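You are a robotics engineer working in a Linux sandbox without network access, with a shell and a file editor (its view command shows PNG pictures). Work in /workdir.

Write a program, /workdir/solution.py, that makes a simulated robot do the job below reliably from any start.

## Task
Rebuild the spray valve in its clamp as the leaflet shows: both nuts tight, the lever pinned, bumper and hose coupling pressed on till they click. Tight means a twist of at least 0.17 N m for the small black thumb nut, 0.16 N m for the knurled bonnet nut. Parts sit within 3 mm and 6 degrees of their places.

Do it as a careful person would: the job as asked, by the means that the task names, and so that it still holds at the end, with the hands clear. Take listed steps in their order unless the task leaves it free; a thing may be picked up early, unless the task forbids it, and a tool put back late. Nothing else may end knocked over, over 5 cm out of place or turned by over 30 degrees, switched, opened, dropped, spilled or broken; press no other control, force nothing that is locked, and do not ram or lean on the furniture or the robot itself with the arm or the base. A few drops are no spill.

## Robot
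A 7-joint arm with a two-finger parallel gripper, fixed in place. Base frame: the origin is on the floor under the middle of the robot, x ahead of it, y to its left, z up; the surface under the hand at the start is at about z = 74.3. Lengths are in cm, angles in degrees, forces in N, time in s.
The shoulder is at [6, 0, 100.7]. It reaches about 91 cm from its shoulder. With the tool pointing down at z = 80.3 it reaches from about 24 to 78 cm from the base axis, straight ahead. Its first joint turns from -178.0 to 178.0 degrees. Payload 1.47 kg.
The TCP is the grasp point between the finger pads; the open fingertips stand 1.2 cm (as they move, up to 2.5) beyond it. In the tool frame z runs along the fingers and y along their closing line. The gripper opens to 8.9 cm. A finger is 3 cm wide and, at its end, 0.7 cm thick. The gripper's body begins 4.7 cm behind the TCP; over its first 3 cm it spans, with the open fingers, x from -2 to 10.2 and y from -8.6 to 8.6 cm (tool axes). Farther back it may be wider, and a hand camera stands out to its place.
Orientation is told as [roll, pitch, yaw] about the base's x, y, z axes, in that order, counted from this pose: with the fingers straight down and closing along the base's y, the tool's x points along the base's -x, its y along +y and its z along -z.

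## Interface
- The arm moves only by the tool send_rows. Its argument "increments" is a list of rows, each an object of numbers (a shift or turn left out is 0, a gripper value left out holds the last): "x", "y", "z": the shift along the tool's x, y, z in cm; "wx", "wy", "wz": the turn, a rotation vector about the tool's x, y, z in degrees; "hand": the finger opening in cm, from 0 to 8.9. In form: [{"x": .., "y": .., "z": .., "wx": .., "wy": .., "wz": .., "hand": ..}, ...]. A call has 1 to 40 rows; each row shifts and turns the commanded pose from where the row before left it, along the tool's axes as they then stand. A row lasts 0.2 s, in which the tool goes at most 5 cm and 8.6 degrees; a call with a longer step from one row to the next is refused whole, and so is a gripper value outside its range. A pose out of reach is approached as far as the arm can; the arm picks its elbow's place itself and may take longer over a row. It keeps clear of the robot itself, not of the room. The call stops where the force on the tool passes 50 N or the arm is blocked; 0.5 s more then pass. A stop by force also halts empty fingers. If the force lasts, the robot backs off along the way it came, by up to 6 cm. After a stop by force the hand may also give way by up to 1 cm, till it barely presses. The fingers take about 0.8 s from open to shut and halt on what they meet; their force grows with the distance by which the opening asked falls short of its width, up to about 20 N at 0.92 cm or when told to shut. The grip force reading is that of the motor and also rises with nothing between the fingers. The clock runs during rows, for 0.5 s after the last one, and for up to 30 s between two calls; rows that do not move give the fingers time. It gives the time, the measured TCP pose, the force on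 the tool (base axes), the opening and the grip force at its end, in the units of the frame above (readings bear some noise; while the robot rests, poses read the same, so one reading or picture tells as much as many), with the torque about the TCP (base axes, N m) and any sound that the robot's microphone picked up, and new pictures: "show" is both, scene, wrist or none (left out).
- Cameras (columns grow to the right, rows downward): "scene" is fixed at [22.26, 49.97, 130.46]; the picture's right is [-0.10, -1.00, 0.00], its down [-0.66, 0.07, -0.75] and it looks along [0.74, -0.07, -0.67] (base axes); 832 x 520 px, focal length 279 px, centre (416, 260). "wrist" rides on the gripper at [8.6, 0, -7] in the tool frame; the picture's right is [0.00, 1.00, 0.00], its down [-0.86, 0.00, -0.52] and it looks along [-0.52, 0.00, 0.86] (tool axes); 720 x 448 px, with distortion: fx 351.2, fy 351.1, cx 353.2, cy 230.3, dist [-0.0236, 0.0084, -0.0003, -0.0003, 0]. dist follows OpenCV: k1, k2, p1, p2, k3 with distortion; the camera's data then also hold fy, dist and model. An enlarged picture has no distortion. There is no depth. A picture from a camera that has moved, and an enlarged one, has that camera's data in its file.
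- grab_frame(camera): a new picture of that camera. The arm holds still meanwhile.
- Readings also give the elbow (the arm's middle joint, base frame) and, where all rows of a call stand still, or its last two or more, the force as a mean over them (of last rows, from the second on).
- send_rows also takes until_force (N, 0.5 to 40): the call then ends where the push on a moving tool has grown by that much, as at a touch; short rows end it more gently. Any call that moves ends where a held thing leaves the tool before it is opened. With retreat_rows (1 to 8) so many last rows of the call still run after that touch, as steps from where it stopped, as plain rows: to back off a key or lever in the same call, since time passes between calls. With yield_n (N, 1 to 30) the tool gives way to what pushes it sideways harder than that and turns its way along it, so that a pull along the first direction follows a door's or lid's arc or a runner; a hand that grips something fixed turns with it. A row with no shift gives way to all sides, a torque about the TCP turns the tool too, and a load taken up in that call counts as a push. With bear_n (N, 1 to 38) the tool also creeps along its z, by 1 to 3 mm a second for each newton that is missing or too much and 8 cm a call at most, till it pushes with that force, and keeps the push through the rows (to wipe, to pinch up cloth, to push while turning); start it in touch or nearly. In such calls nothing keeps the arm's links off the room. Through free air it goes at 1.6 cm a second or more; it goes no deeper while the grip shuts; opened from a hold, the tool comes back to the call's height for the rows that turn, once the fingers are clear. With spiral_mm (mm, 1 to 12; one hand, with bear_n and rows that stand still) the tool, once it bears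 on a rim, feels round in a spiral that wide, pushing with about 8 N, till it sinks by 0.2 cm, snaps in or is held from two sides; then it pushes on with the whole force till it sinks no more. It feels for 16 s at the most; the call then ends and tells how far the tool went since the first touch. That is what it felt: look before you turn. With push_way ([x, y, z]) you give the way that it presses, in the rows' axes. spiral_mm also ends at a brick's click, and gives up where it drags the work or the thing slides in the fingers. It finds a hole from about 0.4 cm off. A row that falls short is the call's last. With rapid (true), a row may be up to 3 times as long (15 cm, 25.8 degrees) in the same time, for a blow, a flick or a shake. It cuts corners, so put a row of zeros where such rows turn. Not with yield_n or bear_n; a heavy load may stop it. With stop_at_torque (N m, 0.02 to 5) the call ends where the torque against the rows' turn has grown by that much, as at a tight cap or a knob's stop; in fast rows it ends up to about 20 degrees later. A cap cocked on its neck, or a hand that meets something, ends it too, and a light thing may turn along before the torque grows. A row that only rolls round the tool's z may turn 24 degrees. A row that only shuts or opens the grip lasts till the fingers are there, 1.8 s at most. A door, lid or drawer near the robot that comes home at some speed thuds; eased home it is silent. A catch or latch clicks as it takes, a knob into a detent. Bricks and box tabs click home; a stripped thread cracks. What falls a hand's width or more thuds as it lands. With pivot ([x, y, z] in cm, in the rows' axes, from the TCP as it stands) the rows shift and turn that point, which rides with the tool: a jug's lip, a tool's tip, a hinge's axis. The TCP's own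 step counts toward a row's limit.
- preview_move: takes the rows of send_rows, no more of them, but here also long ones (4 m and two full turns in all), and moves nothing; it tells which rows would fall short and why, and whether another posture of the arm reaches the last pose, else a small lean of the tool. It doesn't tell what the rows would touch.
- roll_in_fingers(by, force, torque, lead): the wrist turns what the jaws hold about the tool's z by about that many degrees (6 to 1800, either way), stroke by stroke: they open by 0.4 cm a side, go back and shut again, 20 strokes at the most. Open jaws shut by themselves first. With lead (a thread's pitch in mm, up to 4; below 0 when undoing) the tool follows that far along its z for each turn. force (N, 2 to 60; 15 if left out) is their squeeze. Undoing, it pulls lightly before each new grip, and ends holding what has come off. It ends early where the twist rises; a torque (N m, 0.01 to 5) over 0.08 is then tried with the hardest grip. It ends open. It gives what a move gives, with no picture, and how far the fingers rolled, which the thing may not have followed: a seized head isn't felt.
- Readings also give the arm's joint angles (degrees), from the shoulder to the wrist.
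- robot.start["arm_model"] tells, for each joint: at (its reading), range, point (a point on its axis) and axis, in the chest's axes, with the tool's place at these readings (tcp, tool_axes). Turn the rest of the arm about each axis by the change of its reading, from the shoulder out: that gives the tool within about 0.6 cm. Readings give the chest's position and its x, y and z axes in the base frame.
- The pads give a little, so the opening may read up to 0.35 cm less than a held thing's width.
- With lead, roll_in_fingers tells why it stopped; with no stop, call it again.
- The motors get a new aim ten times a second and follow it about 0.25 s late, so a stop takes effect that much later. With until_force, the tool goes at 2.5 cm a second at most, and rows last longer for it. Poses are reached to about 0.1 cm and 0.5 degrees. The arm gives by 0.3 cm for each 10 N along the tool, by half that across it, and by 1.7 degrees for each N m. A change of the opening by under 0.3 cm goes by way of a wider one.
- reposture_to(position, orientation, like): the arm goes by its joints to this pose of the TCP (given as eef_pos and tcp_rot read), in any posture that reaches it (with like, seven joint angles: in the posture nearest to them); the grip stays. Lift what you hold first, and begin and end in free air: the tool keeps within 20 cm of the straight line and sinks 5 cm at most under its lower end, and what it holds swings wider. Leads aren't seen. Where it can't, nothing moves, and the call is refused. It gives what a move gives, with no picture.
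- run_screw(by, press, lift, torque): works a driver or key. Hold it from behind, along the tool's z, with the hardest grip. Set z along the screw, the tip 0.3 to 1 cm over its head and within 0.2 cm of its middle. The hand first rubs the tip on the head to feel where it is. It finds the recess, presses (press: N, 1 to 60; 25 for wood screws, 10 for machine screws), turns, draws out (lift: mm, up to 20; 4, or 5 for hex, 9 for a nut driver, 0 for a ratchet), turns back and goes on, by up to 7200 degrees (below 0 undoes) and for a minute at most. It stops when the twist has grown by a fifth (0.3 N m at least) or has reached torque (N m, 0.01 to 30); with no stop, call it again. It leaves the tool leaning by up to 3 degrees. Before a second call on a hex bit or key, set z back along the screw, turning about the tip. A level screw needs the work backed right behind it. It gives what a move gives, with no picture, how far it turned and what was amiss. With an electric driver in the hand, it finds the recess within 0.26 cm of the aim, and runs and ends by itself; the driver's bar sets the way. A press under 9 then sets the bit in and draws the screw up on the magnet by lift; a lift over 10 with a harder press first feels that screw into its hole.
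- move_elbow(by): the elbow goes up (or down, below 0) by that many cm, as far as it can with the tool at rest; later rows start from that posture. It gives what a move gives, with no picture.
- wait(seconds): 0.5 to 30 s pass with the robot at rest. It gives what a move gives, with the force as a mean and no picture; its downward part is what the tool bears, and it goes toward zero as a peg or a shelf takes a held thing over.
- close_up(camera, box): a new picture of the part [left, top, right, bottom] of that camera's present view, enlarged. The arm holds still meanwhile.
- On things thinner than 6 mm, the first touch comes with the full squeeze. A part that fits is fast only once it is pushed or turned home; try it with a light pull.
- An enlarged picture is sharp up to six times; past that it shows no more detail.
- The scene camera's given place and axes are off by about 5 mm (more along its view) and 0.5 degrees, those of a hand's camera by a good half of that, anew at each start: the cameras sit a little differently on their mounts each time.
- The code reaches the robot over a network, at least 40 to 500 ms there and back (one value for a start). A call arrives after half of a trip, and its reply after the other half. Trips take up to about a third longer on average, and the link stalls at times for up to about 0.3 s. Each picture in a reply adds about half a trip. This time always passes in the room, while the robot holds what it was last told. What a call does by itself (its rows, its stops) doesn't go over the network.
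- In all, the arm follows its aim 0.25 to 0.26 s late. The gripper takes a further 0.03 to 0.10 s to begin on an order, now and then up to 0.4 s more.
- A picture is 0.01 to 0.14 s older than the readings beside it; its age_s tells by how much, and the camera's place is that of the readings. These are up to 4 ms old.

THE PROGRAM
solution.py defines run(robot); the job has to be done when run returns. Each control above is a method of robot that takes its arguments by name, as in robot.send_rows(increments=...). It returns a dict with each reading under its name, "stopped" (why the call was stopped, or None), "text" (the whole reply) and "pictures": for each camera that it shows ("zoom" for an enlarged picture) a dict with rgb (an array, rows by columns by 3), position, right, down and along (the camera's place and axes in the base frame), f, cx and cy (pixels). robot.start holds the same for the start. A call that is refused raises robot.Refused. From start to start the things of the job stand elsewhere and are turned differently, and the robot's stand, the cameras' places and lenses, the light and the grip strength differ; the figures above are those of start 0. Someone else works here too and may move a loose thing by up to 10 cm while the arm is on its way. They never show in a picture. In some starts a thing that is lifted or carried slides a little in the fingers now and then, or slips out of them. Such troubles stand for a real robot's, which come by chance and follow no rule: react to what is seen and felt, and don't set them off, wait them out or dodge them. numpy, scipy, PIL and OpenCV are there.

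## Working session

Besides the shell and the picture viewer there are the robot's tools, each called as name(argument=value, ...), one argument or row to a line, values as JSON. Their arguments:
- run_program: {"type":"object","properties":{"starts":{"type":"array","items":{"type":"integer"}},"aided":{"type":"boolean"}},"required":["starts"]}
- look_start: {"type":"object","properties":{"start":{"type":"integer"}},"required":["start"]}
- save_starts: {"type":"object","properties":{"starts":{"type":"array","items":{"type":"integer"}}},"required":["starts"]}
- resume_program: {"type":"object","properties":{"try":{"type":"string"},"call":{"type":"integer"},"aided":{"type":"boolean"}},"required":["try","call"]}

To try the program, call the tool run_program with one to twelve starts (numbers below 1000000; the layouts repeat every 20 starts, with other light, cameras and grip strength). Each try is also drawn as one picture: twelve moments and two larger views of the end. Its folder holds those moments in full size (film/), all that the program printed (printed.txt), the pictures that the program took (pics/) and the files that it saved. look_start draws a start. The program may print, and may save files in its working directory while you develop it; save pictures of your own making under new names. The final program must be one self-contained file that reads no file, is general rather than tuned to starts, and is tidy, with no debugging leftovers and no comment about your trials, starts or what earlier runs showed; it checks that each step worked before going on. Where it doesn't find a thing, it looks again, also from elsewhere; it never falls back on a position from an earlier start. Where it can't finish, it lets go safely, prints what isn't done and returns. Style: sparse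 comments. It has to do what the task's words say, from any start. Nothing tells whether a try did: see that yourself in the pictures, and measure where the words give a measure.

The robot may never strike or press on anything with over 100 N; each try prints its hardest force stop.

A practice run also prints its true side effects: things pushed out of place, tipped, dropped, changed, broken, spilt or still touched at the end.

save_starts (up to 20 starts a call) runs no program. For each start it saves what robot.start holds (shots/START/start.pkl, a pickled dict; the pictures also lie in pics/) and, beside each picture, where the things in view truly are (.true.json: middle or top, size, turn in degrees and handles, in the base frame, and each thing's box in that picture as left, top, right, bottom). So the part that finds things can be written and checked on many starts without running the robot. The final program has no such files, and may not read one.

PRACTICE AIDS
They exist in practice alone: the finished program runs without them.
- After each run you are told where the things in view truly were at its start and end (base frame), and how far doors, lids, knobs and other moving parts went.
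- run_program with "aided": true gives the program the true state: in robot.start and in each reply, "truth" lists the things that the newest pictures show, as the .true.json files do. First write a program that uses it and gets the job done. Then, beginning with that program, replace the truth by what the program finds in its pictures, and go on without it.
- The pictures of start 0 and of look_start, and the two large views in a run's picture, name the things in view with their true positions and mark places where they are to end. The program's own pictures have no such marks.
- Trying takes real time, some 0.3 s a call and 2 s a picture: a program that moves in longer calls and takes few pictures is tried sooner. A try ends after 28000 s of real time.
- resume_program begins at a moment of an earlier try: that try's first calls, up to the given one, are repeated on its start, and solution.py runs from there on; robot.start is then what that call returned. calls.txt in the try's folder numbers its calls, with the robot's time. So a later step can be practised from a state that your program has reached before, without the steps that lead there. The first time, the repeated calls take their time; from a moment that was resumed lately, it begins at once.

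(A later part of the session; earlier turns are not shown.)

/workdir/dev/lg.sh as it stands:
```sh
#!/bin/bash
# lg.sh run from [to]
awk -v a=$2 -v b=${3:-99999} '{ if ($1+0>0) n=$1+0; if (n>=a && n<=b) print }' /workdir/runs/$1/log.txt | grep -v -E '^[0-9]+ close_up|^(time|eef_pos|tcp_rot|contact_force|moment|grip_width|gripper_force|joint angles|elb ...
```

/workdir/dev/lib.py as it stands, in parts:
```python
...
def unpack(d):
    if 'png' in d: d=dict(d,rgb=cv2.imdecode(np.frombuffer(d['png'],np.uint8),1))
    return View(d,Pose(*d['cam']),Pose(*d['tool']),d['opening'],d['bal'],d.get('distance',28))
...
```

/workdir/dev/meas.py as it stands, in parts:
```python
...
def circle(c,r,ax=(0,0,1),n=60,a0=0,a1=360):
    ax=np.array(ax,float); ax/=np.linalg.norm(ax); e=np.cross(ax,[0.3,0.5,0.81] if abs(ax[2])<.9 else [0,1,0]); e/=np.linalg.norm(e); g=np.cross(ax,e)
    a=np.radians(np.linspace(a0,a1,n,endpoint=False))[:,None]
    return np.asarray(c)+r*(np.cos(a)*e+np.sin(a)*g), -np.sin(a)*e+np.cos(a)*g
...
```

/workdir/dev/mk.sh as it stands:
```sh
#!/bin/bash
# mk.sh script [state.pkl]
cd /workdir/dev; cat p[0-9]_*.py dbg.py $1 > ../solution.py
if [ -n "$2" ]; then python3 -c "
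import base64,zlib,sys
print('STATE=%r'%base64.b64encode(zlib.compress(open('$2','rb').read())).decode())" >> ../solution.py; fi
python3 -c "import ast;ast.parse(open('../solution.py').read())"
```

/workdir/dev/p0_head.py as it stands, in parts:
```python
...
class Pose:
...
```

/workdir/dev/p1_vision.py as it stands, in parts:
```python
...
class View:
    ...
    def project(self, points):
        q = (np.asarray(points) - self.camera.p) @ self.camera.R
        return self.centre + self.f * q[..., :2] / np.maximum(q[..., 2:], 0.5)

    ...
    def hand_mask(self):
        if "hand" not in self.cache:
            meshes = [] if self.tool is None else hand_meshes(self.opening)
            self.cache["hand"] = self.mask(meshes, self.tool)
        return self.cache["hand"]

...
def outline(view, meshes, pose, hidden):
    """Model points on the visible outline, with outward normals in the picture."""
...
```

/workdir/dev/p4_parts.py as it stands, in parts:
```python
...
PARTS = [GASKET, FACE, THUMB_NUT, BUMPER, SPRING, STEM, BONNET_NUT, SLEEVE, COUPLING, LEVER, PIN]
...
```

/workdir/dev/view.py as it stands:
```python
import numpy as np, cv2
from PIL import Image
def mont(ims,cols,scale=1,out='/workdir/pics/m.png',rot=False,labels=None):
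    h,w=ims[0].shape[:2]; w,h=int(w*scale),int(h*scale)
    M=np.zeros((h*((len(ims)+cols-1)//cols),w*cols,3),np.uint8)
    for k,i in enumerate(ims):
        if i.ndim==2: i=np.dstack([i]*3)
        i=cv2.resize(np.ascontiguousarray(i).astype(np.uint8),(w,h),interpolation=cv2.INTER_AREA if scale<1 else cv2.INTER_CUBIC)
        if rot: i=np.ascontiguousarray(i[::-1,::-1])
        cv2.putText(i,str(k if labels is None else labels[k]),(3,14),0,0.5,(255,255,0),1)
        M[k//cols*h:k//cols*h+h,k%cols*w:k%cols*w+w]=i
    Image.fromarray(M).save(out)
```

run_program(
  starts=[7,17,15,4],
  aided=true,
)

```text
start 7: the program ran to its end; ended at 625 s after 250 calls; force stops 0; side effects: none; picture: runs/020_start7/film.png
truly, at the start (base frame, cm): face gasket middle [35.6, 39.2, 75.3], turned -45.0 degrees; spray face middle [52.6, 21.4, 74.7], turned -50.0 degrees; valve spring middle [47.7, 16.8, 74.9], turned 54.0 degrees; valve stem middle [54.2, 7.7, 75.4], turned -164.0 degrees; grip sleeve middle [67.4, 15.1, 75.6], turned 45.0 degrees; squeeze lever middle [75.5, 11.5, 74.6], turned -141.0 degrees; pivot pin middle [58.1, 17.7, 76.1], turned -45.0 degrees; small black thumb nut middle [41.3, 34.1, 74.9], turned -124.0 degrees; rubber bumper middle [57.9, 50.1, 75.5], turned -129.0 degrees; knurled bonnet nut middle [53.1, 29.4, 75.0], turned 24.0 degrees; hose coupling middle [62.9, 9.2, 75.5], turned -135.0 degrees
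truly, at the end (base frame, cm): spray face middle [52.6, 42.0, 82.2], turned 168.0 degrees; valve stem middle [59.7, 35.0, 81.3], turned -74.0 degrees; grip sleeve middle [67.4, 15.1, 75.6], turned 45.0 degrees; squeeze lever middle [75.5, 11.5, 74.6], turned -141.0 degrees; pivot pin middle [58.1, 17.7, 76.1], turned -45.0 degrees; small black thumb nut middle [52.6, 42.0, 83.3], turned 179.0 degrees; rubber bumper middle [52.6, 42.0, 81.6], turned -9.0 degrees; knurled bonnet nut middle [59.7, 34.9, 81.0], turned -116.0 degrees; hose coupling middle [62.9, 9.2, 75.5], turned -135.0 degrees; spray valve leaflet middle [74.5, 53.9, 87.3], turned -45.0 degrees
gasket 0.07; spray face -0.01; thumb nut 0.59; bumper -0.08; spring 2.21; stem 0.01; bonnet nut 0.3;

start 17: the program ran to its end; ended at 724 s after 296 calls; force stops 0; side effects: none; picture: runs/020_start17/film.png
truly, at the start (base frame, cm): face gasket middle [35.6, 39.2, 75.3], turned -45.0 degrees; spray face middle [30.0, 33.4, 74.4], turned -7.0 degrees; grip sleeve middle [67.4, 15.1, 75.6], turned 45.0 degrees; squeeze lever middle [53.7, 24.7, 74.9], turned -109.0 degrees; pivot pin middle [58.1, 17.7, 76.1], turned -45.0 degrees; small black thumb nut middle [47.9, 43.6, 74.9], turned -53.0 degrees; rubber bumper middle [44.5, 37.2, 75.5], turned -124.0 degrees; knurled bonnet nut middle [60.1, 13.6, 75.0], turned -76.0 degrees; hose coupling middle [62.9, 9.2, 75.5], turned -135.0 degrees
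truly, at the end (base frame, cm): spray face middle [52.6, 42.0, 82.2], turned -70.0 degrees; valve stem middle [59.7, 35.0, 81.3], turned 55.0 degrees; grip sleeve middle [67.4, 15.1, 75.6], turned 45.0 degrees; squeeze lever middle [53.7, 24.7, 74.9], turned -109.0 degrees; small black thumb nut middle [52.6, 42.0, 83.3], turned 87.0 degrees; rubber bumper middle [52.6, 42.0, 81.6], turned -144.0 degrees; knurled bonnet nut middle [59.7, 34.9, 81.0], turned 150.0 degrees; hose coupling middle [62.9, 9.2, 75.5], turned -135.0 degrees; spray valve leaflet middle [77.1, 57.1, 87.3], turned -45.0 degrees
gasket 0.08; spray face 0.06; thumb nut 0.59; the fingers did not close on the bumper
bumper -0.15; spring 2.67; the stem slipped out
stem 0.84; bonnet nut 0.29;

start 15: the program ran to its end; ended at 719 s after 297 calls; force stops 0; side effects: none; picture: runs/020_start15/film.png
truly, at the start (base frame, cm): face gasket middle [37.1, 40.3, 75.2], turned -43.0 degrees; spray face middle [65.5, 36.4, 74.7], turned 38.0 degrees; valve spring middle [44.8, 48.7, 75.2], turned 149.0 degrees; valve stem middle [42.5, 43.6, 75.7], turned -139.0 degrees; grip sleeve middle [67.4, 15.1, 75.6], turned 45.0 degrees; squeeze lever middle [66.5, 1.5, 74.6], turned -109.0 degrees; pivot pin middle [58.1, 17.7, 76.1], turned -45.0 degrees; small black thumb nut middle [51.2, 26.3, 74.9], turned 135.0 degrees; rubber bumper middle [47.0, 35.9, 75.5], turned -118.0 degrees; knurled bonnet nut middle [43.7, 18.8, 74.7], turned 90.0 degrees; hose coupling middle [62.9, 9.2, 75.5], turned -135.0 degrees
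truly, at the end (base frame, cm): spray face middle [52.6, 42.0, 82.2], turned -6.0 degrees; valve stem middle [59.7, 35.0, 81.3], turned 173.0 degrees; grip sleeve middle [67.4, 15.1, 75.6], turned 45.0 degrees; squeeze lever middle [66.5, 1.5, 74.6], turned -109.0 degrees; pivot pin middle [58.1, 17.7, 76.1], turned -45.0 degrees; small black thumb nut middle [52.6, 42.0, 83.3], turned 84.0 degrees; rubber bumper middle [52.6, 42.0, 81.6], turned -158.0 degrees; knurled bonnet nut middle [59.7, 34.9, 81.0], turned 90.0 degrees; hose coupling middle [62.9, 9.2, 75.5], turned -135.0 degrees; spray valve leaflet middle [78.6, 56.0, 87.3], turned -52.0 degrees
gasket 0.36; spray face 0.03; thumb nut 0.59; bumper -0.09; spring 2.31; the stem slipped out
stem -0.04; bonnet nut 0.25;

start 4: the program ran to its end; ended at 717 s after 294 calls; force stops 0; side effects: none; picture: runs/020_start4/film.png
truly, at the start (base frame, cm): face gasket middle [45.2, 42.7, 74.5], turned -53.0 degrees; spray face middle [58.4, 19.1, 74.7], turned -39.0 degrees; valve spring middle [58.6, 45.3, 75.2], turned 82.0 degrees; valve stem middle [64.4, 22.2, 75.7], turned 6.0 degrees; grip sleeve middle [71.0, 11.6, 75.6], turned 45.0 degrees; squeeze lever middle [74.1, 18.7, 74.9], turned 103.0 degrees; pivot pin middle [61.6, 14.1, 76.1], turned -45.0 degrees; small black thumb nut middle [46.4, 34.2, 74.9], turned -13.0 degrees; rubber bumper middle [53.1, 30.3, 75.5], turned 17.0 degrees; knurled bonnet nut middle [44.4, 16.6, 74.7], turned 148.0 degrees; hose coupling middle [66.4, 5.7, 75.5], turned -135.0 degrees
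truly, at the end (base frame, cm): spray face middle [56.2, 38.4, 82.2], turned 178.0 degrees; valve stem middle [63.2, 31.4, 81.3], turned 88.0 degrees; grip sleeve middle [71.0, 11.6, 75.6], turned 45.0 degrees; squeeze lever middle [74.1, 18.7, 74.9], turned 103.0 degrees; pivot pin middle [61.6, 14.1, 76.1], turned -45.0 degrees; small black thumb nut middle [56.1, 38.5, 83.3], turned 142.0 degrees; rubber bumper middle [56.1, 38.5, 81.6], turned -92.0 degrees; knurled bonnet nut middle [63.2, 31.4, 81.0], turned 16.0 degrees; hose coupling middle [66.4, 5.7, 75.5], turned -135.0 degrees; spray valve leaflet middle [85.2, 49.3, 87.3], turned -47.0 degrees
gasket 0.28; spray face 0.04; thumb nut 0.59; bumper -0.17; spring 2.66; stem 0.96; the fingers did not close on the bonnet nut
bonnet nut 0.28;
```

```bash
cd /workdir; for k in 7 17 15 4; do echo "#### $k"; grep -E '^(==|located|   (pre|held)|short|TROUBLE|\(\[|fingers rolled)' runs/020_start$k/log.txt | sed -e 's/  */ /g' -e 's/\[ /[/g' -e "s/{'tilt': /t/" -E -e 's/([0-9]\.[0-9]{2})[0-9]+/\1/g' -e 's/(held|pre) [a-z ]+ q/\1 q/' -e 's/fingers rolled/R/' | tr '\n' ';' | sed 's/==/\n==/g'; echo; done
```

```text
#### 7

== gasket;located [-10.03 -14.01 1.07] 0.97 ([-10.11, -13.9, 1.12], t0}); pre q0.79 L21.3 [-0.02 0.03 0. ] [0. 0. 0.]; held q0.43 L10.1 [0.13 -0.02 0.01] [0.2 -0.7 0. ]; held q0.37 L8.8 [0.14 -0.02 0.03] [0.2 -1.4 -0. ]; held q0.48 L11.3 [0.14 -0.03 -0.02] [0.3 -0.4 0. ]; held q0.34 L7.7 [0.09 -0.01 0.05] [0.1 -0.2 0. ];short 0.07;([-0.05, 0.08, 7.42], t0});
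== spray face;located [14.55 -14.62 0.45] 0.00 ([14.5, -14.51, 0.52], t0}); pre q1.00 L10.8 [0. 0.01 0.01] [0. 0. 0.]; held q1.00 L10.8 [0.01 -0.02 0.01] [-0. -0.1 -0. ]; held q1.00 L10.8 [0.01 -0.02 0.01] [-0. -0.1 -0. ]; held q1.00 L10.8 [0.01 -0.02 0.01] [-0.1 -0.1 -0. ]; held q1.00 L10.8 [0.01 -0.02 0.01] [-0.1 -0.1 -0. ];short -0.00;([-0.05, 0.08, 8.12], t0});
== thumb nut;located [-2.49 -13.57 0.59] 0.00 ([-2.47, -13.49, 0.72], t0}); pre q0.73 L9.6 [-0.04 -0.02 0.02] [0. 0. 0.]; held q0.66 L5.7 [0. -0.02 -0. ] [-0. -1. -0.]; held q0.92 L8.2 [0.1 -0.02 -0.09] [0. 1.2 -0. ]; held q0.98 L8.7 [0.1 -0.02 -0.08] [0. 1.1 -0. ]; held q0.91 L8.1 [0.12 -0.02 -0.11] [-0. 0.4 -0. ];short 0.59;R: 1020.0;([-0.05, 0.08, 9.42], t0});R: 1080.0;([-0.05, 0.08, 9.12], t0});R: 111.0;([-0.05, 0.08, 9.12], t0});R: 2.0;R: 1.0;R: 1.0;R: 1.0;([-0.05, 0.08, 9.12], t0});
== bumper;located [-2. 9.53 1.28] 0.00 ([-2.01, 9.56, 1.32], t0}); pre q0.88 L30.8 [-0.02 -0.01 0. ] [0. 0. 0.]; held q0.82 L22.8 [-0.02 -0.02 -0.01] [-0.1 0.1 0. ]; held q0.73 L20.4 [0.03 -0.02 -0.06] [0.1 -0.8 -0. ]; held q0.74 L20.7 [0.03 -0.02 -0.06] [0.1 -0.6 -0. ]; held q0.85 L23.7 [0.02 -0.02 -0.05] [0. -0.6 -0. ];short -0.08;short -0.08 snap;short -0.08 snap;short -0.08 snap;([-0.05, 0.08, 7.42], t0});
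== spring;located [14.27 -21.29 0.59] 0.00 ([14.27, -21.23, 0.72], t0}); pre q0.62 L6.6 [0.05 -0.01 -0.1 ] [0. 0. 0.]; held q0.45 L2.2 [-0.02 0. -0.03] [0. -0.5 0. ]; held q0.60 L3.3 [0.22 -0.01 -0.09] [-0. -6.5 -0. ]; held q0.55 L3.1 [0.24 -0.01 -0.1 ] [-0. -7.4 0. ]; held q0.25 L1.3 [0.04 0. -0.04] [0. -1.9 0. ];short 2.20;([9.99, 0.06, 4.82], t0});
== stem;located [25.28 -23.16 1.11] 0.00 ([25.3, -23.08, 1.22], t0}); pre q0.84 L10.0 [0.14 0.01 -0.17] [0. 0. 0.]; held q0.81 L3.0 [0.05 -0.01 -0.01] [0. -1.7 0. ]; held q0.95 L3.5 [0.05 -0.02 -0.01] [-0.1 -1.5 -0. ]; held q0.89 L3.3 [0.05 -0.02 -0.01] [-0.1 -1.6 0. ]; held q0.89 L3.3 [0.04 -0.01 -0.01] [-0. -1.4 0. ];short 0.00;([9.92, 0.14, 7.12], t0});
== bonnet nut;located [9.19 -8.58 0.68] 0.00 ([9.2, -8.49, 0.82], t0}); pre q0.82 L11.1 [0.17 -0.05 -0.25] [0. 0. 0.]; held q0.75 L6.7 [0.12 -0.02 -0.14] [-0. 1.4 -0. ]; held q0.78 L7.0 [0.16 -0.02 -0.18] [-0. 0.9 -0. ]; held q0.70 L6.4 [0.13 -0.02 -0.15] [-0. 2.1 -0. ]; held q0.57 L5.1 [0.09 -0.02 -0.14] [-0. 2.3 -0. ];short 0.29;R: 1055.0;([9.99, 0.06, 6.82], t0});R: 2.0;R: 1.0;R: 0.0;R: 1.0;([9.99, 0.06, 6.82], t0});
#### 17

== gasket;located [-10.03 -13.97 1.1 ] 0.11 ([-10.1, -14.1, 1.15], t0}); pre q0.75 L20.2 [0.02 0.02 -0.05] [0. 0. 0.]; held q0.67 L15.5 [0.02 -0.02 0.07] [-0.7 -0.2 0. ]; held q0.58 L13.4 [0.09 -0. 0. ] [-0.2 -1.1 -0. ]; held q0.61 L13.9 [0.03 -0.02 0.06] [-0.4 -0.5 0. ]; held q0.62 L14.3 [0.07 -0.01 0.02] [-0.4 -1.2 0. ];short 0.07;([-0.02, -0.12, 7.45], t0});
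== spray face;located [-9.95 -22.09 0.17] 0.00 ([-9.97, -22.16, 0.25], t0}); pre q1.00 L10.8 [-0.01 0.03 0.02] [0. 0. 0.]; held q1.00 L10.8 [0. -0. -0.02] [-0. -0.1 0. ]; held q1.00 L10.8 [0. -0. -0.02] [-0.1 -0.1 0. ]; held q1.00 L10.8 [0. -0. -0.02] [-0.1 -0. 0. ]; held q1.00 L10.8 [0. -0. -0.02] [-0.1 -0. 0. ];short 0.05;([-0.02, -0.12, 8.15], t0});
== thumb nut;located [-4.49 -2.22 0.59] 0.00 ([-4.48, -2.3, 0.75], t0}); pre q0.73 L9.7 [0.12 -0.03 -0.12] [0. 0. 0.]; held q0.84 L7.6 [0.09 0. -0.09] [0. 0.2 -0. ]; held q0.89 L8.0 [0.1 -0. -0.1] [0. 0.8 0. ]; held q0.92 L8.3 [0.11 -0. -0.11] [0. 0.7 0. ]; held q0.84 L7.6 [0.13 -0. -0.12] [0. 0.1 0. ];short 0.59;R: 1020.0;([-0.02, -0.12, 9.45], t0});R: 900.0;([-0.02, -0.12, 9.15], t0});R: 208.0;([-0.02, -0.12, 9.15], t0});R: 17.0;R: 1.0;R: 2.0;R: 1.0;([-0.02, -0.12, 9.15], t0});
== bumper;located [-2.37 -9.06 1.29] 0.00 ([-2.38, -9.24, 1.35], t0}); pre q0.00 L0.0 [0. 0. 0.] [0. 0. 0.];TROUBLE the fingers did not close on the bumper;([-11.07, -6.04, 1.35], t0});located [-11.03 -5.94 1.25] 0.00 ([-11.07, -6.04, 1.35], t0}); pre q0.88 L28.5 [-0.04 0.03 0.01] [0. 0. 0.]; held q0.87 L23.3 [-0.09 -0. 0.02] [-0.2 0. -0. ]; held q0.80 L21.4 [-0.07 0. 0.01] [-0.1 -0.4 -0. ]; held q0.73 L19.6 [-0.04 -0.02 -0.01] [-0.2 -0.7 -0. ]; held q0.69 L18.3 [-0.03 -0.01 -0.01] [-0.3 -0.9 -0. ];short -0.14;short -0.14 snap;short -0.14 snap;short -0.14 snap;([-0.02, -0.12, 7.45], t0});
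== spring;located [-10.06 -1.17 0.91] 0.00 ([-10.07, -1.23, 1.05], t0}); pre q0.69 L7.4 [0.09 0.05 -0.19] [0. 0. 0.]; held q0.85 L4.4 [0.22 -0. -0.08] [-0. -7.5 0. ]; held q0.58 L3.0 [0.2 0. -0.07] [0. -6.9 0. ]; held q0.41 L1.9 [0.07 0. 0.02] [0. 0.3 -0. ]; held q0.52 L2.7 [0.22 0.01 -0.09] [-0. -9.5 0. ];short 2.66;([9.95, -0.07, 4.85], t0});
== stem;located [10.74 10.67 1.41] 0.00 ([10.75, 10.6, 1.55], t0}); pre q0.68 L7.6 [-0.02 0.02 0.06] [0. 0. 0.]; held q0.77 L1.7 [0. 0. -0.] [-0. -0.3 -0. ]; held q0.77 L1.7 [0.03 0. -0. ] [-0. -0.9 -0. ];TROUBLE the stem slipped out;([10.32, 7.92, 1.55], t0});located [10.31 7.95 1.41] 0.00 ([10.32, 7.92, 1.55], t0}); pre q0.81 L9.3 [0.02 0. -0.03] [0. 0. 0.]; held q0.90 L1.9 [0.03 -0. -0.01] [0. -1.8 0. ]; held q0.95 L2.0 [0.01 0. -0.02] [-0. -1.7 0. ]; held q0.90 L1.9 [0.03 -0. -0.02] [0. -2.1 0. ]; held q0.62 L1.3 [-0.03 0. -0.02] [-0. -0.8 0. ];short 0.83;([10.02, -0.15, 7.15], t0});
== bonnet nut;located [25.4 -14.84 0.71] 0.00 ([25.33, -14.96, 0.85], t0}); pre q0.80 L10.9 [0.23 0.06 -0.18] [0. 0. 0.]; held q0.75 L6.7 [0.12 -0. -0.06] [0. 1.7 -0. ]; held q0.78 L7.1 [0.22 -0. -0.18] [0. 0.7 -0. ]; held q0.78 L7.2 [0.22 -0. -0.17] [-0. 1.4 -0. ]; held q0.60 L5.5 [0.18 -0. -0.15] [0. 2. -0.];short 0.28;R: 1054.0;([10.02, -0.15, 6.85], t0});R: 1.0;R: 1.0;R: 21.0;R: 27.0;([10.02, -0.15, 6.85], t0});
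#### 15

== gasket;located [-9.78 -12.18 1. ] 18.92 ([-9.69, -12.31, 1.05], t19}); pre q0.78 L20.8 [-0.03 0.02 0.02] [0. 0. 0.]; held q0.51 L12.3 [0.11 0.03 -0.03] [0.3 -1.9 0. ]; held q0.56 L13.6 [0.11 0.02 -0.02] [0.2 -1.9 -0. ]; held q0.58 L13.9 [0.09 0.01 0. ] [0.2 -1.6 -0. ]; held q0.57 L13.5 [0.21 0.01 0.08] [0.2 -3.8 -0. ];short 0.36;([0.04, -0.12, 7.45], t0});
== spray face;located [13.04 5.18 0.48] 0.00 ([13.1, 5.07, 0.55], t0}); pre q1.00 L10.8 [-0.01 0.02 0.01] [0. 0. 0.]; held q1.00 L10.8 [-0.04 0.02 0.02] [-0.1 0.1 -0. ]; held q1.00 L10.8 [-0.04 0.02 0.02] [-0.1 0. -0. ]; held q1.00 L10.8 [-0.04 0.02 0.02] [-0.1 0. -0. ]; held q1.00 L10.8 [-0.04 0.02 0.02] [-0.1 0. -0. ];short 0.02;([0.04, -0.12, 8.15], t0});
== thumb nut;located [10.11 -12.03 0.58] 0.00 ([10.18, -12.19, 0.75], t0}); pre q0.72 L9.5 [0.01 0.03 0.04] [0. 0. 0.]; held q0.71 L5.9 [-0. 0.01 0.01] [0. -1.7 0. ]; held q0.88 L7.5 [0.14 0.02 -0.11] [0. 1. 0.]; held q0.91 L7.7 [0.14 0.01 -0.11] [0. 0.9 0. ]; held q0.89 L7.6 [0.16 0.01 -0.13] [-0. 0.3 0. ];short 0.59;R: 1020.0;([0.04, -0.12, 9.45], t0});R: 900.0;([0.04, -0.12, 9.15], t0});R: 208.0;([0.04, -0.12, 9.15], t0});R: 17.0;R: 1.0;R: 1.0;R: 40.0;([0.04, -0.12, 9.15], t0});
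== bumper;located [0.36 -8.27 1.28] 0.00 ([0.41, -8.39, 1.35], t0}); pre q0.84 L26.4 [-0.01 -0.03 -0. ] [0. 0. 0.]; held q0.89 L24.0 [-0.07 0.02 0.01] [-0.3 0.4 0. ]; held q0.82 L22.1 [-0.05 0.03 -0.02] [0. -0.1 -0. ]; held q0.80 L21.7 [-0.02 0.02 -0.06] [-0. -0.1 -0. ]; held q0.69 L18.6 [-0.04 0.03 -0.04] [0.2 0.4 -0. ];short -0.09;short -0.09 snap;short -0.09 snap;short -0.09 snap;([0.04, -0.12, 7.45], t0});
== spring;located [-10.28 -0.86 0.84] 0.28 ([-10.22, -0.92, 1.05], t0}); pre q0.81 L8.8 [0.19 0.02 -0.12] [0. 0. 0.]; held q0.58 L2.9 [0.2 0. -0.03] [-0. -4.1 0. ]; held q0.47 L2.4 [0.18 0.01 -0.02] [-0. -3.8 -0. ]; held q0.31 L1.6 [0.21 0.01 -0.04] [-0. -6.1 0. ]; held q0.38 L1.9 [0.05 0.01 -0.01] [0. -1.2 0. ];short 2.31;([10.01, -0.02, 4.85], t0});
== stem;located [-8.3 -6.02 1.4 ] 0.00 ([-8.22, -6.15, 1.55], t0}); pre q0.75 L8.9 [0.01 0.03 -0.01] [0. 0. 0.]; held q0.77 L3.0 [0.07 0.01 -0. ] [-0. -1.1 -0. ]; held q0.95 L3.7 [0.08 0.01 -0. ] [-0. -1.4 -0. ];TROUBLE the stem slipped out;([-8.22, -6.15, 1.55], t0});located [-8.34 -6. 1.4 ] 0.00 ([-8.22, -6.15, 1.55], t0}); pre q0.74 L8.9 [0.07 0.08 0. ] [0. 0. 0.]; held q0.76 L2.6 [0.07 0.01 0.01] [-0. -0.8 -0. ]; held q0.94 L3.1 [0.1 0.01 0. ] [-0. -1.3 -0. ]; held q0.91 L3.1 [0.09 0.01 0. ] [-0. -1.1 -0. ]; held q0.78 L2.8 [0.05 0.01 0.01] [-0. -0.3 -0. ];short -0.04;([10.01, -0.02, 7.15], t0});
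== bonnet nut;located [10.14 -22.72 0.31] 3.58 ([10.2, -22.79, 0.55], t0}); pre q0.68 L9.2 [0.36 0.04 -0.31] [0. 0. 0.]; held q0.70 L5.9 [0.2 0.02 -0.07] [0.1 3.8 0. ]; held q0.73 L6.1 [0.22 0.02 -0.09] [0. 4. 0.]; held q0.79 L6.7 [0.22 0.03 -0.07] [0.1 3.5 0. ]; held q0.36 L2.9 [0.07 0.01 0.01] [0. -1.8 0. ];short 0.25;R: 1054.0;([10.08, -0.1, 6.85], t0});R: 1.0;R: 27.0;R: 21.0;R: 22.0;([10.08, -0.1, 6.85], t0});
#### 4

== gasket;located [-10.79 -4.73 0.26] 0.00 ([-10.68, -4.89, 0.34], t0}); pre q0.88 L23.6 [0.03 0.04 0.02] [0. 0. 0.]; held q0.90 L20.2 [0.06 0. 0.07] [-0.1 0.3 -0. ]; held q0.76 L17.5 [0.21 0. -0.06] [-0. -1. 0.]; held q0.78 L17.6 [0.2 0.01 -0.05] [-0. -0.9 0. ]; held q0.71 L16.2 [0.18 -0. -0.05] [-0.1 -0.8 0. ];short 0.27;([-0.01, -0.15, 7.44], t0});
== spray face;located [15.25 -12.03 0.49] 0.00 ([15.35, -12.23, 0.54], t0}); pre q1.00 L10.8 [0.03 -0.04 -0.01] [0. 0. 0.]; held q1.00 L10.8 [0.01 0. -0. ] [0. 0.1 0. ]; held q1.00 L10.8 [0.01 0. -0. ] [0. 0.1 0. ]; held q1.00 L10.8 [0.01 0. -0. ] [0. 0.1 0. ]; held q1.00 L10.8 [0.02 0. -0. ] [0. 0.1 0. ];short 0.03;([0.13, -0.15, 8.14], t0});
== thumb nut;located [-3.87 -9.95 0.6 ] 0.00 ([-3.82, -10.05, 0.74], t0}); pre q0.87 L11.5 [0.12 0.01 -0.12] [0. 0. 0.]; held q0.76 L6.8 [0.11 0.01 -0.08] [0. -0.1 0. ]; held q0.91 L8.4 [0.13 0. -0.09] [0. 0.3 0. ]; held q0.88 L8.1 [0.13 0. -0.1 ] [0. 0.5 0. ]; held q0.96 L8.8 [0.13 0. -0.1 ] [-0. -0. 0.];short 0.59;R: 1030.0;([-0.01, -0.15, 9.44], t0});R: 900.0;([-0.01, -0.15, 9.14], t0});R: 184.0;([-0.01, -0.15, 9.14], t0});R: 40.0;R: 1.0;R: 2.0;R: 1.0;([-0.01, -0.15, 9.14], t0});
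== bumper;located [3.62 -7.97 1.26] 0.00 ([3.68, -8.06, 1.34], t0}); pre q0.91 L27.4 [-0.02 0.04 0.05] [0. 0. 0.]; held q0.92 L24.2 [-0.07 0. 0.04] [-0.1 0. 0. ]; held q0.84 L22.1 [-0.04 0. 0.03] [-0.2 -0.4 0. ]; held q0.80 L21.1 [-0.04 0. 0.01] [-0. -0.4 0. ]; held q0.74 L19.5 [-0.04 0. 0.02] [-0. -0.5 0. ];short -0.17;short -0.17 snap;short -0.17 snap;short -0.17 snap;([-0.01, -0.15, 7.44], t0});
== spring;located [-3.11 6.57 0.9 ] 0.00 ([-3.05, 6.43, 1.04], t0}); pre q0.75 L8.1 [0.05 -0.04 -0.06] [0. 0. 0.]; held q0.62 L2.6 [-0.13 0.01 0.11] [0. 3.8 0. ]; held q0.38 L1.9 [0.15 0. -0.03] [-0. -3.2 0. ]; held q0.33 L1.5 [0.16 0. 0.04] [0. 0. -0.]; held q0.37 L1.8 [0.14 0.01 -0.04] [0. -3.8 0. ];short 2.65;([10.03, -0.14, 4.84], t0});
== stem;located [17.34 -5.69 1.5 ] 0.58 ([17.39, -5.79, 1.54], t0}); pre q0.84 L10.1 [0.06 0.02 -0.11] [0. 0. 0.]; held q0.76 L3.4 [0.02 0.01 -0.02] [0.1 -1.2 0. ]; held q0.86 L3.6 [0.03 0.02 -0.02] [0.1 -1.4 0. ]; held q0.89 L3.9 [0.03 0.01 -0.03] [0.1 -1.5 -0. ]; held q0.73 L3.2 [0.03 0.01 -0.02] [0. -1.5 -0. ];short 0.96;([10.03, -0.14, 7.14], t0});
== bonnet nut;located [7.12 -23.75 0.31] 4.55 ([7.22, -23.9, 0.54], t0}); pre q0.00 L0.0 [0. 0. 0.] [0. 0. 0.];TROUBLE the fingers did not close on the bonnet nut;([1.35, -21.85, 0.54], t0});located [1.3 -21.68 0.39] 0.00 ([1.35, -21.85, 0.54], t0}); pre q0.80 L10.9 [0.22 -0.01 -0.26] [0. 0. 0.]; held q0.80 L7.8 [0.13 -0.01 -0.19] [-0. 0. 0.]; held q0.83 L8.1 [0.14 0. -0.21] [0. 0.1 0. ]; held q0.88 L8.6 [0.14 -0. -0.2 ] [-0. 0.6 0. ]; held q0.65 L6.4 [0.11 0.01 -0.19] [0. 1.5 0. ];short 0.27;R: 1055.0;([10.03, -0.14, 6.84], t0});R: 2.0;R: 1.0;R: 1.0;R: 22.0;([10.03, -0.14, 6.84], t0});
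```

```bash
cd /workdir/dev; sed -i 's/^LAST=7/LAST=11/' d4.py; ./mk.sh d4.py ../runs/020_start7/state_250_end.pkl; ./lg.sh 020_start7 0 | grep -B3 -A3 snap | head -12
```

```text
161 403.0 send {13, until_force: 4} [0.2 0.02 9.09] -0.1 [0. 10.1] F [-0.9 -1. -1.4] Mz 0.02 w 5.63 28.2 stopped in row 13: the force on the tool changed by as much as was asked; the commanded pose now lies on the row's line, as f
short -0.08342784092491362
162 405.0 send {11, until_force: 8} [0.2 0.02 9.09] -0.1 [0. 10.1] F [0.6 -0.4 0.1] Mz 0.04 w 5.63 27.8 stopped in row 7: the force on the tool changed by as much as was asked; the commanded pose now lies on the row's line, as far
short -0.08342784092491362 snap
163 406.3 send {11, until_force: 8} [0.2 0.02 9.09] -0.1 [0.1 10.1] F [-1.1 -0.1 -0.5] Mz -0.01 w 5.63 27.6 stopped in row 4: the force on the tool changed by as much as was asked; the commanded pose now lies on the row's line, as
short -0.0834233300296412 snap
164 408.1 send {11, until_force: 8} [0.2 0.02 9.09] -0.0 [0.1 10.1] F [0.1 -1.1 0.7] Mz 0.03 w 5.63 27.5 stopped in row 6: the force on the tool changed by as much as was asked; the commanded pose now lies on the row's line, as fa
short -0.0834233300296412 snap
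165 409.3 send {2} [0.2 0.02 9.09] -0.0 [0.1 10.1] F [-0.4 -0.4 -0.6] Mz -0.03 w 6.69 0.0 
166 410.5 send {3} [0.88 0.1 12.98] -0.0 [0.1 10.1] F [-0.3 0.1 0.4] Mz -0.01 w 6.69 0.1 
([-0.05, 0.08, 7.42], {'tilt': 0})
```

resume_program(
  try="020_start7",
  call=250,
  aided=true,
)

```text
start 7: the program ran to its end; ended at 772 s after 110 calls; force stops 0; side effects: none; picture: runs/021_start7/film.png
truly, at the start (base frame, cm): face gasket middle [35.6, 39.2, 75.3], turned -45.0 degrees; spray face middle [52.6, 21.4, 74.7], turned -50.0 degrees; valve spring middle [47.7, 16.8, 74.9], turned 54.0 degrees; valve stem middle [54.2, 7.7, 75.4], turned -164.0 degrees; grip sleeve middle [67.4, 15.1, 75.6], turned 45.0 degrees; squeeze lever middle [75.5, 11.5, 74.6], turned -141.0 degrees; pivot pin middle [58.1, 17.7, 76.1], turned -45.0 degrees; small black thumb nut middle [41.3, 34.1, 74.9], turned -124.0 degrees; rubber bumper middle [57.9, 50.1, 75.5], turned -129.0 degrees; knurled bonnet nut middle [53.1, 29.4, 75.0], turned 24.0 degrees; hose coupling middle [62.9, 9.2, 75.5], turned -135.0 degrees
truly, at the end (base frame, cm): face gasket middle [52.6, 42.0, 81.5], turned 174.0 degrees; spray face middle [52.6, 41.9, 82.2], turned 168.0 degrees; valve stem middle [59.7, 34.9, 81.3], turned -74.0 degrees; grip sleeve middle [68.6, 26.2, 77.9], turned 135.0 degrees; squeeze lever middle [60.5, 34.0, 83.2], turned -46.0 degrees; pivot pin middle [56.3, 38.1, 83.3], turned -45.0 degrees; small black thumb nut middle [52.6, 42.0, 83.3], turned -172.0 degrees; rubber bumper middle [52.6, 42.0, 81.6], turned -9.0 degrees; knurled bonnet nut middle [59.7, 34.9, 81.0], turned -119.0 degrees; hose coupling middle [59.7, 19.9, 75.5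], turned 41.0 degrees; spray valve leaflet middle [74.5, 53.9, 87.3], turned -45.0 degrees
sleeve 7.17; coupling 2.23; lever -0.25; pin 0.04;
```

```bash
cd /workdir/dev; W=170 ./lg.sh 021_start7 250 | grep -v repo
```

```text
251 622.7 send {1} [10.04 0.11 15.5 ] -123.1 [-0.1 -0. ] F [-0.1 -0.4 0.7] Mz 0.0 w 4.15 0.1 
253 625.7 send {3} [34.64 -15.66 15.96] -155.4 [0.7 0.1] F [0.1 0.1 0.8] Mz -0.03 w 8.86 0.0 
located [29.48 -8.62 1.35] 90.00000000910602 ([29.43, -8.53, 1.42], {'tilt': 90})
258 636.9 send {6} [29.46 -8.64 6.16] 179.9 [-0. -0.3] F [0.1 -0.3 0.5] Mz -0.01 w 4.11 0.1 
 pre sleeve q0.91 L22.3 [0.1 -0.06 0.05] [0. 0. 0.]
260 639.1 send {2, until_force: 5} [29.46 -8.67 3.5 ] 179.9 [-0. -0.2] F [-0.2 -0.9 0.1] Mz 0.0 w 4.11 0.1 
261 640.5 send {2} [29.45 -8.61 3.54] 179.9 [0.1 -0.2] F [-0.8 1.4 0.9] Mz -0.02 w 2.69 27.5 
 held sleeve q0.84 L14.2 [0.03 -0.04 0.07] [-0.1 0.2 0. ]
263 642.3 send {5} [29.46 -8.69 6.54] 179.9 [-0. -0.3] F [-0.1 0.5 -0.4] Mz -0.01 w 2.69 28.0 
 held sleeve q0.80 L13.6 [0.08 -0.04 0.1 ] [-0.1 -0.1 0. ]
265 644.0 send {3} [29.37 -8.8 15.46] 179.9 [-0. -0.3] F [-0.3 -0.1 -0.5] Mz 0.01 w 2.69 27.5 
267 649.5 send {4} [24.29 0.06 9.77] -0.3 [-0. -0.1] F [0.6 -0.3 -0.1] Mz -0.01 w 2.69 28.6 
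 held sleeve q0.86 L14.7 [0.05 -0.04 0.09] [-0. 0.4 0. ]
269 651.0 send {3} [24.06 0.05 6.87] -0.3 [-0. -0.1] F [0.2 0.2 0.3] Mz 0.03 w 2.69 27.9 
270 652.0 send {2} [24.06 0.02 6.71] -0.3 [-0. -0.1] F [0.6 -1.1 -0.2] Mz 0.04 w 2.69 27.6 
271 653.0 send {2} [24.07 -0.03 6.76] -0.3 [-0. -0.1] F [-0.5 -0.1 -0.5] Mz 0.0 w 2.69 28.4 
 held sleeve q0.75 L12.8 [0.03 -0.03 0.09] [-0. 0.5 0. ]
273 655.8 send {38, until_force: 4} [22.37 -0.04 6.8 ] -0.4 [0.1 -0.5] F [0.8 0.3 -1.2] Mz 0.01 w 2.69 27.8 stopped in row 10: the force on the tool changed by as much as
short 7.167998341339169
274 657.0 send {2} [22.38 -0.04 6.8 ] 0.1 [-0.1 -0. ] F [-0.1 0.4 0.4] Mz 0.06 w 3.6 0.1 
275 658.2 send {3} [22.41 0.03 10.81] 0.6 [-0.3 0.5] F [0.8 -0.7 -0.3] Mz 0.0 w 3.6 0.1 
([22.3, 0.04, 3.92], {'tilt': 77})
== coupling
277 660.2 send {2} [22.51 0.16 15.42] 1.1 [-0.5 1. ] F [-1. -0.4 -0.1] Mz 0.02 w 3.6 0.0 
279 664.4 send {3} [25.25 -21.8 16.03] -14.9 [-0.2 0.1] F [-0.4 0.4 -0.4] Mz 0.04 w 8.82 0.0 
located [30.45 -16. 1.2 ] 89.99999995963944 ([30.4, -15.88, 1.32], {'tilt': 90})
284 674.3 send {6} [30.45 -16. 5.84] -179.8 [-0.2 -0.1] F [0.8 0.2 -1.3] Mz 0.0 w 3.74 0.2 
 pre coupling q0.79 L10.0 [-0.01 -0.02 0.01] [0. 0. 0.]
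286 676.4 send {2, until_force: 5} [30.53 -16. 3.32] -179.8 [-0.3 -0.1] F [0.1 -0.6 -1.3] Mz 0.03 w 3.74 0.1 
287 677.8 send {2} [30.5 -16. 3.31] -179.8 [0. 0.] F [-0.3 -0.6 -0.2] Mz 0.02 w 2.39 27.6 
 held coupling q0.77 L4.9 [-0. -0.01 0. ] [-0. 0.4 0. ]
289 679.7 send {5} [30.52 -15.98 6.32] -179.8 [0.1 0. ] F [-0.1 -0.5 -0.3] Mz -0.03 w 2.39 28.2 
 held coupling q0.87 L5.5 [0.04 -0.01 0.06] [-0. 0.4 0. ]
291 681.3 send {4} [30.5 -15.99 15.35] -179.8 [-0.1 0.1] F [0.2 -0.2 -1.1] Mz -0.01 w 2.36 27.6 
293 684.3 send {4} [22.54 -0.03 9.77] -180.0 [0.1 0.2] F [0.3 -0.3 0.4] Mz 0.01 w 2.36 27.9 
 held coupling q0.75 L4.7 [0.07 -0.01 0.02] [-0. -0. 0.]
295 685.8 send {3} [22.75 0.12 8. ] 179.9 [0.8 -0.4] F [2.7 -2.8 14.4] Mz 0.04 w 2.36 28.1 
296 686.8 send {2} [22.73 0.18 7.22] -180.0 [0.6 -0.4] F [5.2 -5. 25.9] Mz 0.07 w 2.32 27.8 
297 688.4 send {2} [22.8 0.05 7. ] 179.9 [0.5 -0.4] F [-0.2 -3.2 4.2] Mz 0.03 w 2.32 27.5 stopped in row 2: the arm was blocked (hand on something outside); the commanded
 held coupling q0.03 L0.2 [0.13 -0. -0.05] [-0. -0. 0.]
299 690.1 send {13, until_force: 4} [22.82 0.05 7.03] 179.9 [0.7 -0.4] F [0.3 -1.1 1.9] Mz -0.01 w 2.32 27.2 stopped in row 3: the force on the tool changed by as much as
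short 2.230462046587223
300 692.9 send {36, until_force: 8} [22.79 -0.01 7. ] 179.5 [0.9 -0.5] F [0.1 -0.4 2.9] Mz -0.01 w 2.32 28.0 stopped in row 11: the force on the tool changed by as much a
short 2.1990032817279626 
301 695.8 send {36, until_force: 8} [22.75 -0.04 7.02] 179.7 [0.4 -0.5] F [0.6 0.1 1.9] Mz -0.04 w 2.32 27.7 stopped in row 11: the force on the tool changed by as much a
short 2.156279126817486 
302 698.5 send {35, until_force: 8} [22.75 -0.01 7. ] 179.8 [0.2 -0.2] F [0.1 -2.2 3.3] Mz 0.03 w 2.32 27.7 stopped in row 11: the force on the tool changed by as much as
short 2.1522457369133865 
303 700.6 send {2} [22.77 -0.02 7.02] 179.8 [0.3 -0.2] F [0.5 -0.1 0.7] Mz 0.02 w 3.29 0.2 
304 701.8 send {3} [22.82 0.1 10.88] -179.7 [-0.1 -0. ] F [-0.1 0.9 0.2] Mz -0.02 w 3.29 0.0 {'stops so far': 1}
([20.58, -10.56, 1.32], {'tilt': 90})
== lever
306 703.8 send {2} [22.93 0.24 15.41] -179.2 [-0.5 0.2] F [-0.4 -0.1 0.4] Mz 0.0 w 3.29 0.1 {'stops so far': 1}
308 707.1 send {3} [33.98 -17.08 16.01] 144.6 [0.4 -0.4] F [0.6 -0. -0.1] Mz 0.02 w 8.89 0.0 
located [37.67 -5.4 -0.01] 3.294343127022822 ([37.7, -5.36, 0.42], {'tilt': 0})
313 714.4 send {6} [37.78 -3.6 6.14] -95.0 [11.8 -1. ] F [1.1 0.4 0.2] Mz 0.0 w 2.5 0.1 
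 pre lever q0.58 L9.4 [0.01 0.01 -0.02] [0. 0. 0.]
315 717.2 send {3, until_force: 5} [37.89 -2.86 2.49] -95.0 [11.8 -1. ] F [-0.5 -1.5 0.7] Mz 0.0 w 2.5 0.0 {'stops so far': 1}
316 718.6 send {2} [37.91 -2.88 2.52] -95.0 [11.9 -1. ] F [0.1 -0.3 1.4] Mz 0.0 w 1.17 28.1 
 held lever q1.00 L0.4 [0. -0. -0.02] [0. -0.1 0. ]
318 720.5 send {5} [37.79 -3.44 5.42] -95.0 [11.8 -1. ] F [0.1 -0.4 -0.5] Mz 0.0 w 1.17 27.9 {'stops so far': 1}
 held lever q0.25 L0.4 [0. -0. -0.02] [0. -0. 0.]
320 722.1 send {4} [37.59 -5.77 15.9 ] -95.0 [11.7 -0.9] F [-0.1 0.1 -1.2] Mz -0.02 w 1.17 27.9 {'stops so far': 1}
 held lever q0.09 L0.1 [-0. -0. 0.01] [0. 0. 0.]
323 725.9 send {3} [8.88 -0.04 13.3 ] -0.2 [0.1 15.1] F [0.9 -0.1 -1.2] Mz 0.01 w 1.14 27.3 {'stops so far': 1}
324 726.9 send {2} [8.82 0.05 13.34] -0.2 [0.1 15.1] F [-0.4 0.6 -0.8] Mz -0.02 w 1.14 27.9 {'stops so far': 1}
325 727.9 send {2} [8.82 0.05 13.34] -0.2 [0.1 15.1] F [0.4 0.4 -0.6] Mz 0.01 w 1.14 27.5 {'stops so far': 1}
326 728.9 send {2} [8.72 0.02 13.4 ] -0.2 [0.1 15.1] F [0.1 0.4 -0.8] Mz -0.01 w 1.14 27.5 {'stops so far': 1}
327 729.9 send {2} [8.79 -0.1 13.38] -0.3 [0.1 15.1] F [0.6 -0. -0.6] Mz 0.0 w 1.14 28.3 {'stops so far': 1}
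328 731.0 send {2} [8.82 0.06 13.39] -0.2 [0.1 15.1] F [0.4 1. -0.5] Mz 0.0 w 1.14 27.9 {'stops so far': 1}
329 732.0 send {2} [8.83 0.05 13.39] -0.2 [0.1 15.1] F [-0.4 0.1 -0.6] Mz 0.01 w 1.14 28.1 {'stops so far': 1}
 held lever q0.00 L0.0 [-0. 0. 0.03] [-0. 0.1 -0. ]
331 734.7 send {9, until_force: 4} [8.78 -0.05 11.44] -0.2 [0.1 15.1] F [-0.1 0.6 -1.2] Mz -0.01 w 1.14 28.1 {'stops so far': 1}
short -0.24659723335040562
332 736.0 send {2} [8.77 -0.05 11.45] -0.2 [0.1 15.1] F [-0.3 0. 0.1] Mz -0.03 w 1.99 0.0 
333 737.2 send {3} [9.71 -0.05 15.36] -0.2 [0.1 15.1] F [-0.7 0.4 1. ] Mz 0.02 w 1.99 0.0 {'stops so far': 1}
([11.2, -0.01, 9.02], {'tilt': 1})
== pin
335 738.7 send {1} [9.95 0.02 16.31] -0.3 [0.1 15.1] F [0.8 -0.8 0.1] Mz 0.02 w 1.99 0.0 {'stops so far': 1}
337 742.4 send {3} [16.5 -20.47 16. ] -15.2 [-0.1 -0.2] F [-0.2 -0.2 -0.6] Mz 0.01 w 8.87 0.1 
located [20.91 -14.51 1.74] 93.43611756611573 ([20.93, -14.45, 1.82], {'tilt': 86})
342 750.7 send {6} [21.61 -17.31 5.52] -89.9 [3.4 10. ] F [0.1 1.1 -1. ] Mz 0.0 w 2.57 0.0 
 pre pin q0.93 L6.5 [-0.02 0. -0.05] [0. 0. 0.]
344 752.8 send {2, until_force: 5} [21.22 -17.12 3.6 ] -89.9 [3.4 10. ] F [-0.4 -0.4 -0.3] Mz 0.0 w 2.57 0.1 {'stops so far': 1}
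345 754.2 send {2} [21.22 -17.13 3.61] -89.9 [3.4 10. ] F [0.1 0.4 0.2] Mz -0.02 w 1.22 27.7 
 held pin q0.86 L3.6 [-0.03 -0.01 -0.09] [-0. 0.3 -0. ]
347 756.7 send {8} [21.12 -20.41 3.45] -89.9 [3.4 10. ] F [-0.3 -0.3 -0.5] Mz -0.03 w 1.22 27.4 {'stops so far': 1}
348 758.1 send {4} [21.64 -20.62 6.4 ] -89.9 [3.4 10. ] F [-0.4 -0.2 -0.2] Mz 0.04 w 1.22 28.3 {'stops so far': 1}
 held pin q1.00 L4.2 [0.04 -0.02 -0.04] [-0. 0.1 0. ]
350 760.0 send {4} [23.25 -21.26 15.9 ] -89.9 [3.4 10. ] F [0.1 -0.1 0.1] Mz 0.03 w 1.22 28.0 {'stops so far': 1}
352 762.8 send {3} [5.39 -5.96 14.1 ] -90.0 [0. 0.] F [0.2 0.2 -0.1] Mz 0.03 w 1.22 27.9 
 held pin q0.95 L4.0 [-0.01 -0.02 -0.05] [0. 0.6 0. ]
354 764.3 send {3} [5.41 -5.73 11.03] -90.0 [0. 0.] F [-0.2 0.4 -0.5] Mz 0.01 w 1.22 27.7 {'stops so far': 1}
355 765.4 send {2} [5.41 -5.72 11.06] -90.0 [0. 0.] F [-0.3 -1.6 -0.2] Mz -0.01 w 1.22 27.9 {'stops so far': 1}
 held pin q0.98 L4.1 [0.02 -0.02 -0.04] [-0. 0.2 0. ]
357 769.2 send {15, until_force: 4} [5.38 -2.61 11.08] -90.0 [0. 0.] F [-0.4 -0.3 -0.5] Mz 0.01 w 1.22 27.8 stopped in row 15: the force on the tool changed by as much as
short 0.044162555319688934
358 770.5 send {2} [5.38 -2.61 11.08] -90.0 [0. 0.] F [-0.8 0.3 -0.3] Mz -0.04 w 2.02 0.1 
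359 771.7 send {3} [5.35 -2.65 15.13] -90.0 [-0.2 -0. ] F [-0.1 -0.4 -0.2] Mz -0.04 w 2.02 0.1 {'stops so far': 1}
([5.33, -0.07, 9.12], {'tilt': 90})
```

View /workdir/runs/021_start7/film.png

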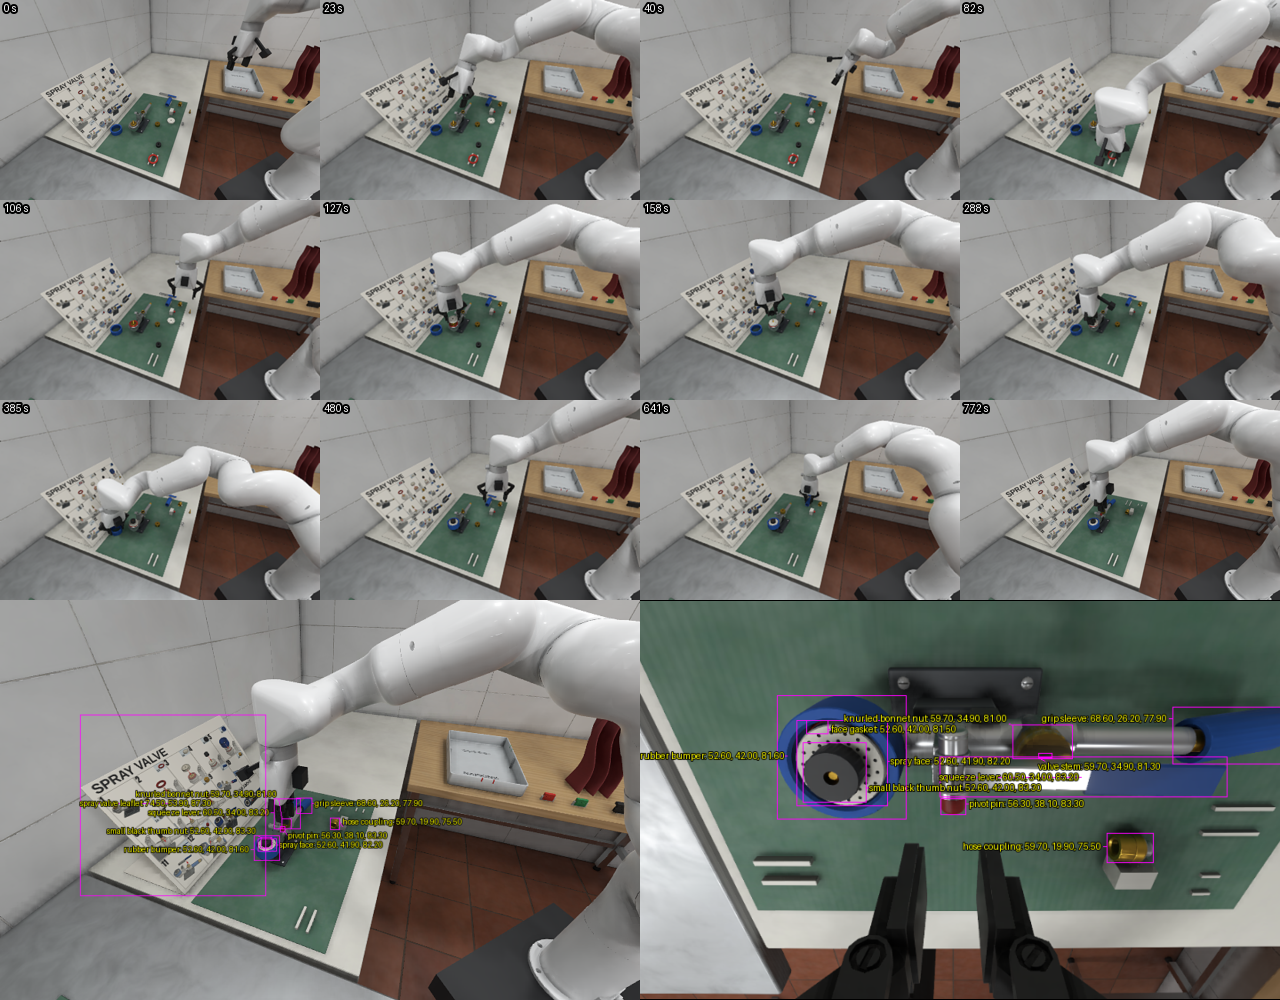

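```bash
cd /workdir/dev; cat >> lib.py <<'EOF'
def notes(run):
    out=[]
    for fn in sorted(glob.glob(f'/workdir/runs/{run}/notes.pkl')):
        with open(fn,'rb') as f:
            while True:
                try: out.append(dict(pickle.load(f),run=fn.split('/')[-2]))
                except EOFError: break
    return out
def overlay(v,part,pose,gam=.7):
    im=(255*(v.rgb.clip(0,255)/255.)**gam).astype(np.uint8)
    for meshes,col in ((part.shown,(255,0,255)),(part.tail,(0,255,255))):
        if not meshes: continue
        pts,_=outline(v,meshes,pose,v.hand_mask())
        for q in v.project(pose(pts)): cv2.circle(im,(int(q[0]*16),int(q[1]*16)),20,col,-1,cv2.LINE_AA,4)
    cs,_=cv2.findContours(v.hand_mask(),cv2.RETR_EXTERNAL,cv2.CHAIN_APPROX_NONE)
    for c in cs:
        for q in c[::8,0]: cv2.circle(im,tuple(int(a) for a in q),1,(255,255,0),-1)
    return im
EOF
cat > t5.py <<'EOF'
from lib import *
ns=notes('020_start4')+notes('021_start7'); ims=[]
for part in PARTS:
    h=[n for n in ns if n['part']==part.name and n['tag']=='held']
    n=h[2]; ims.append(overlay(unpack(n['view']),part,Pose(*n['guess']))[:,80:640])
mont(ims,4,.85)
EOF
python3 t5.py
```

```text
(no output)
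```

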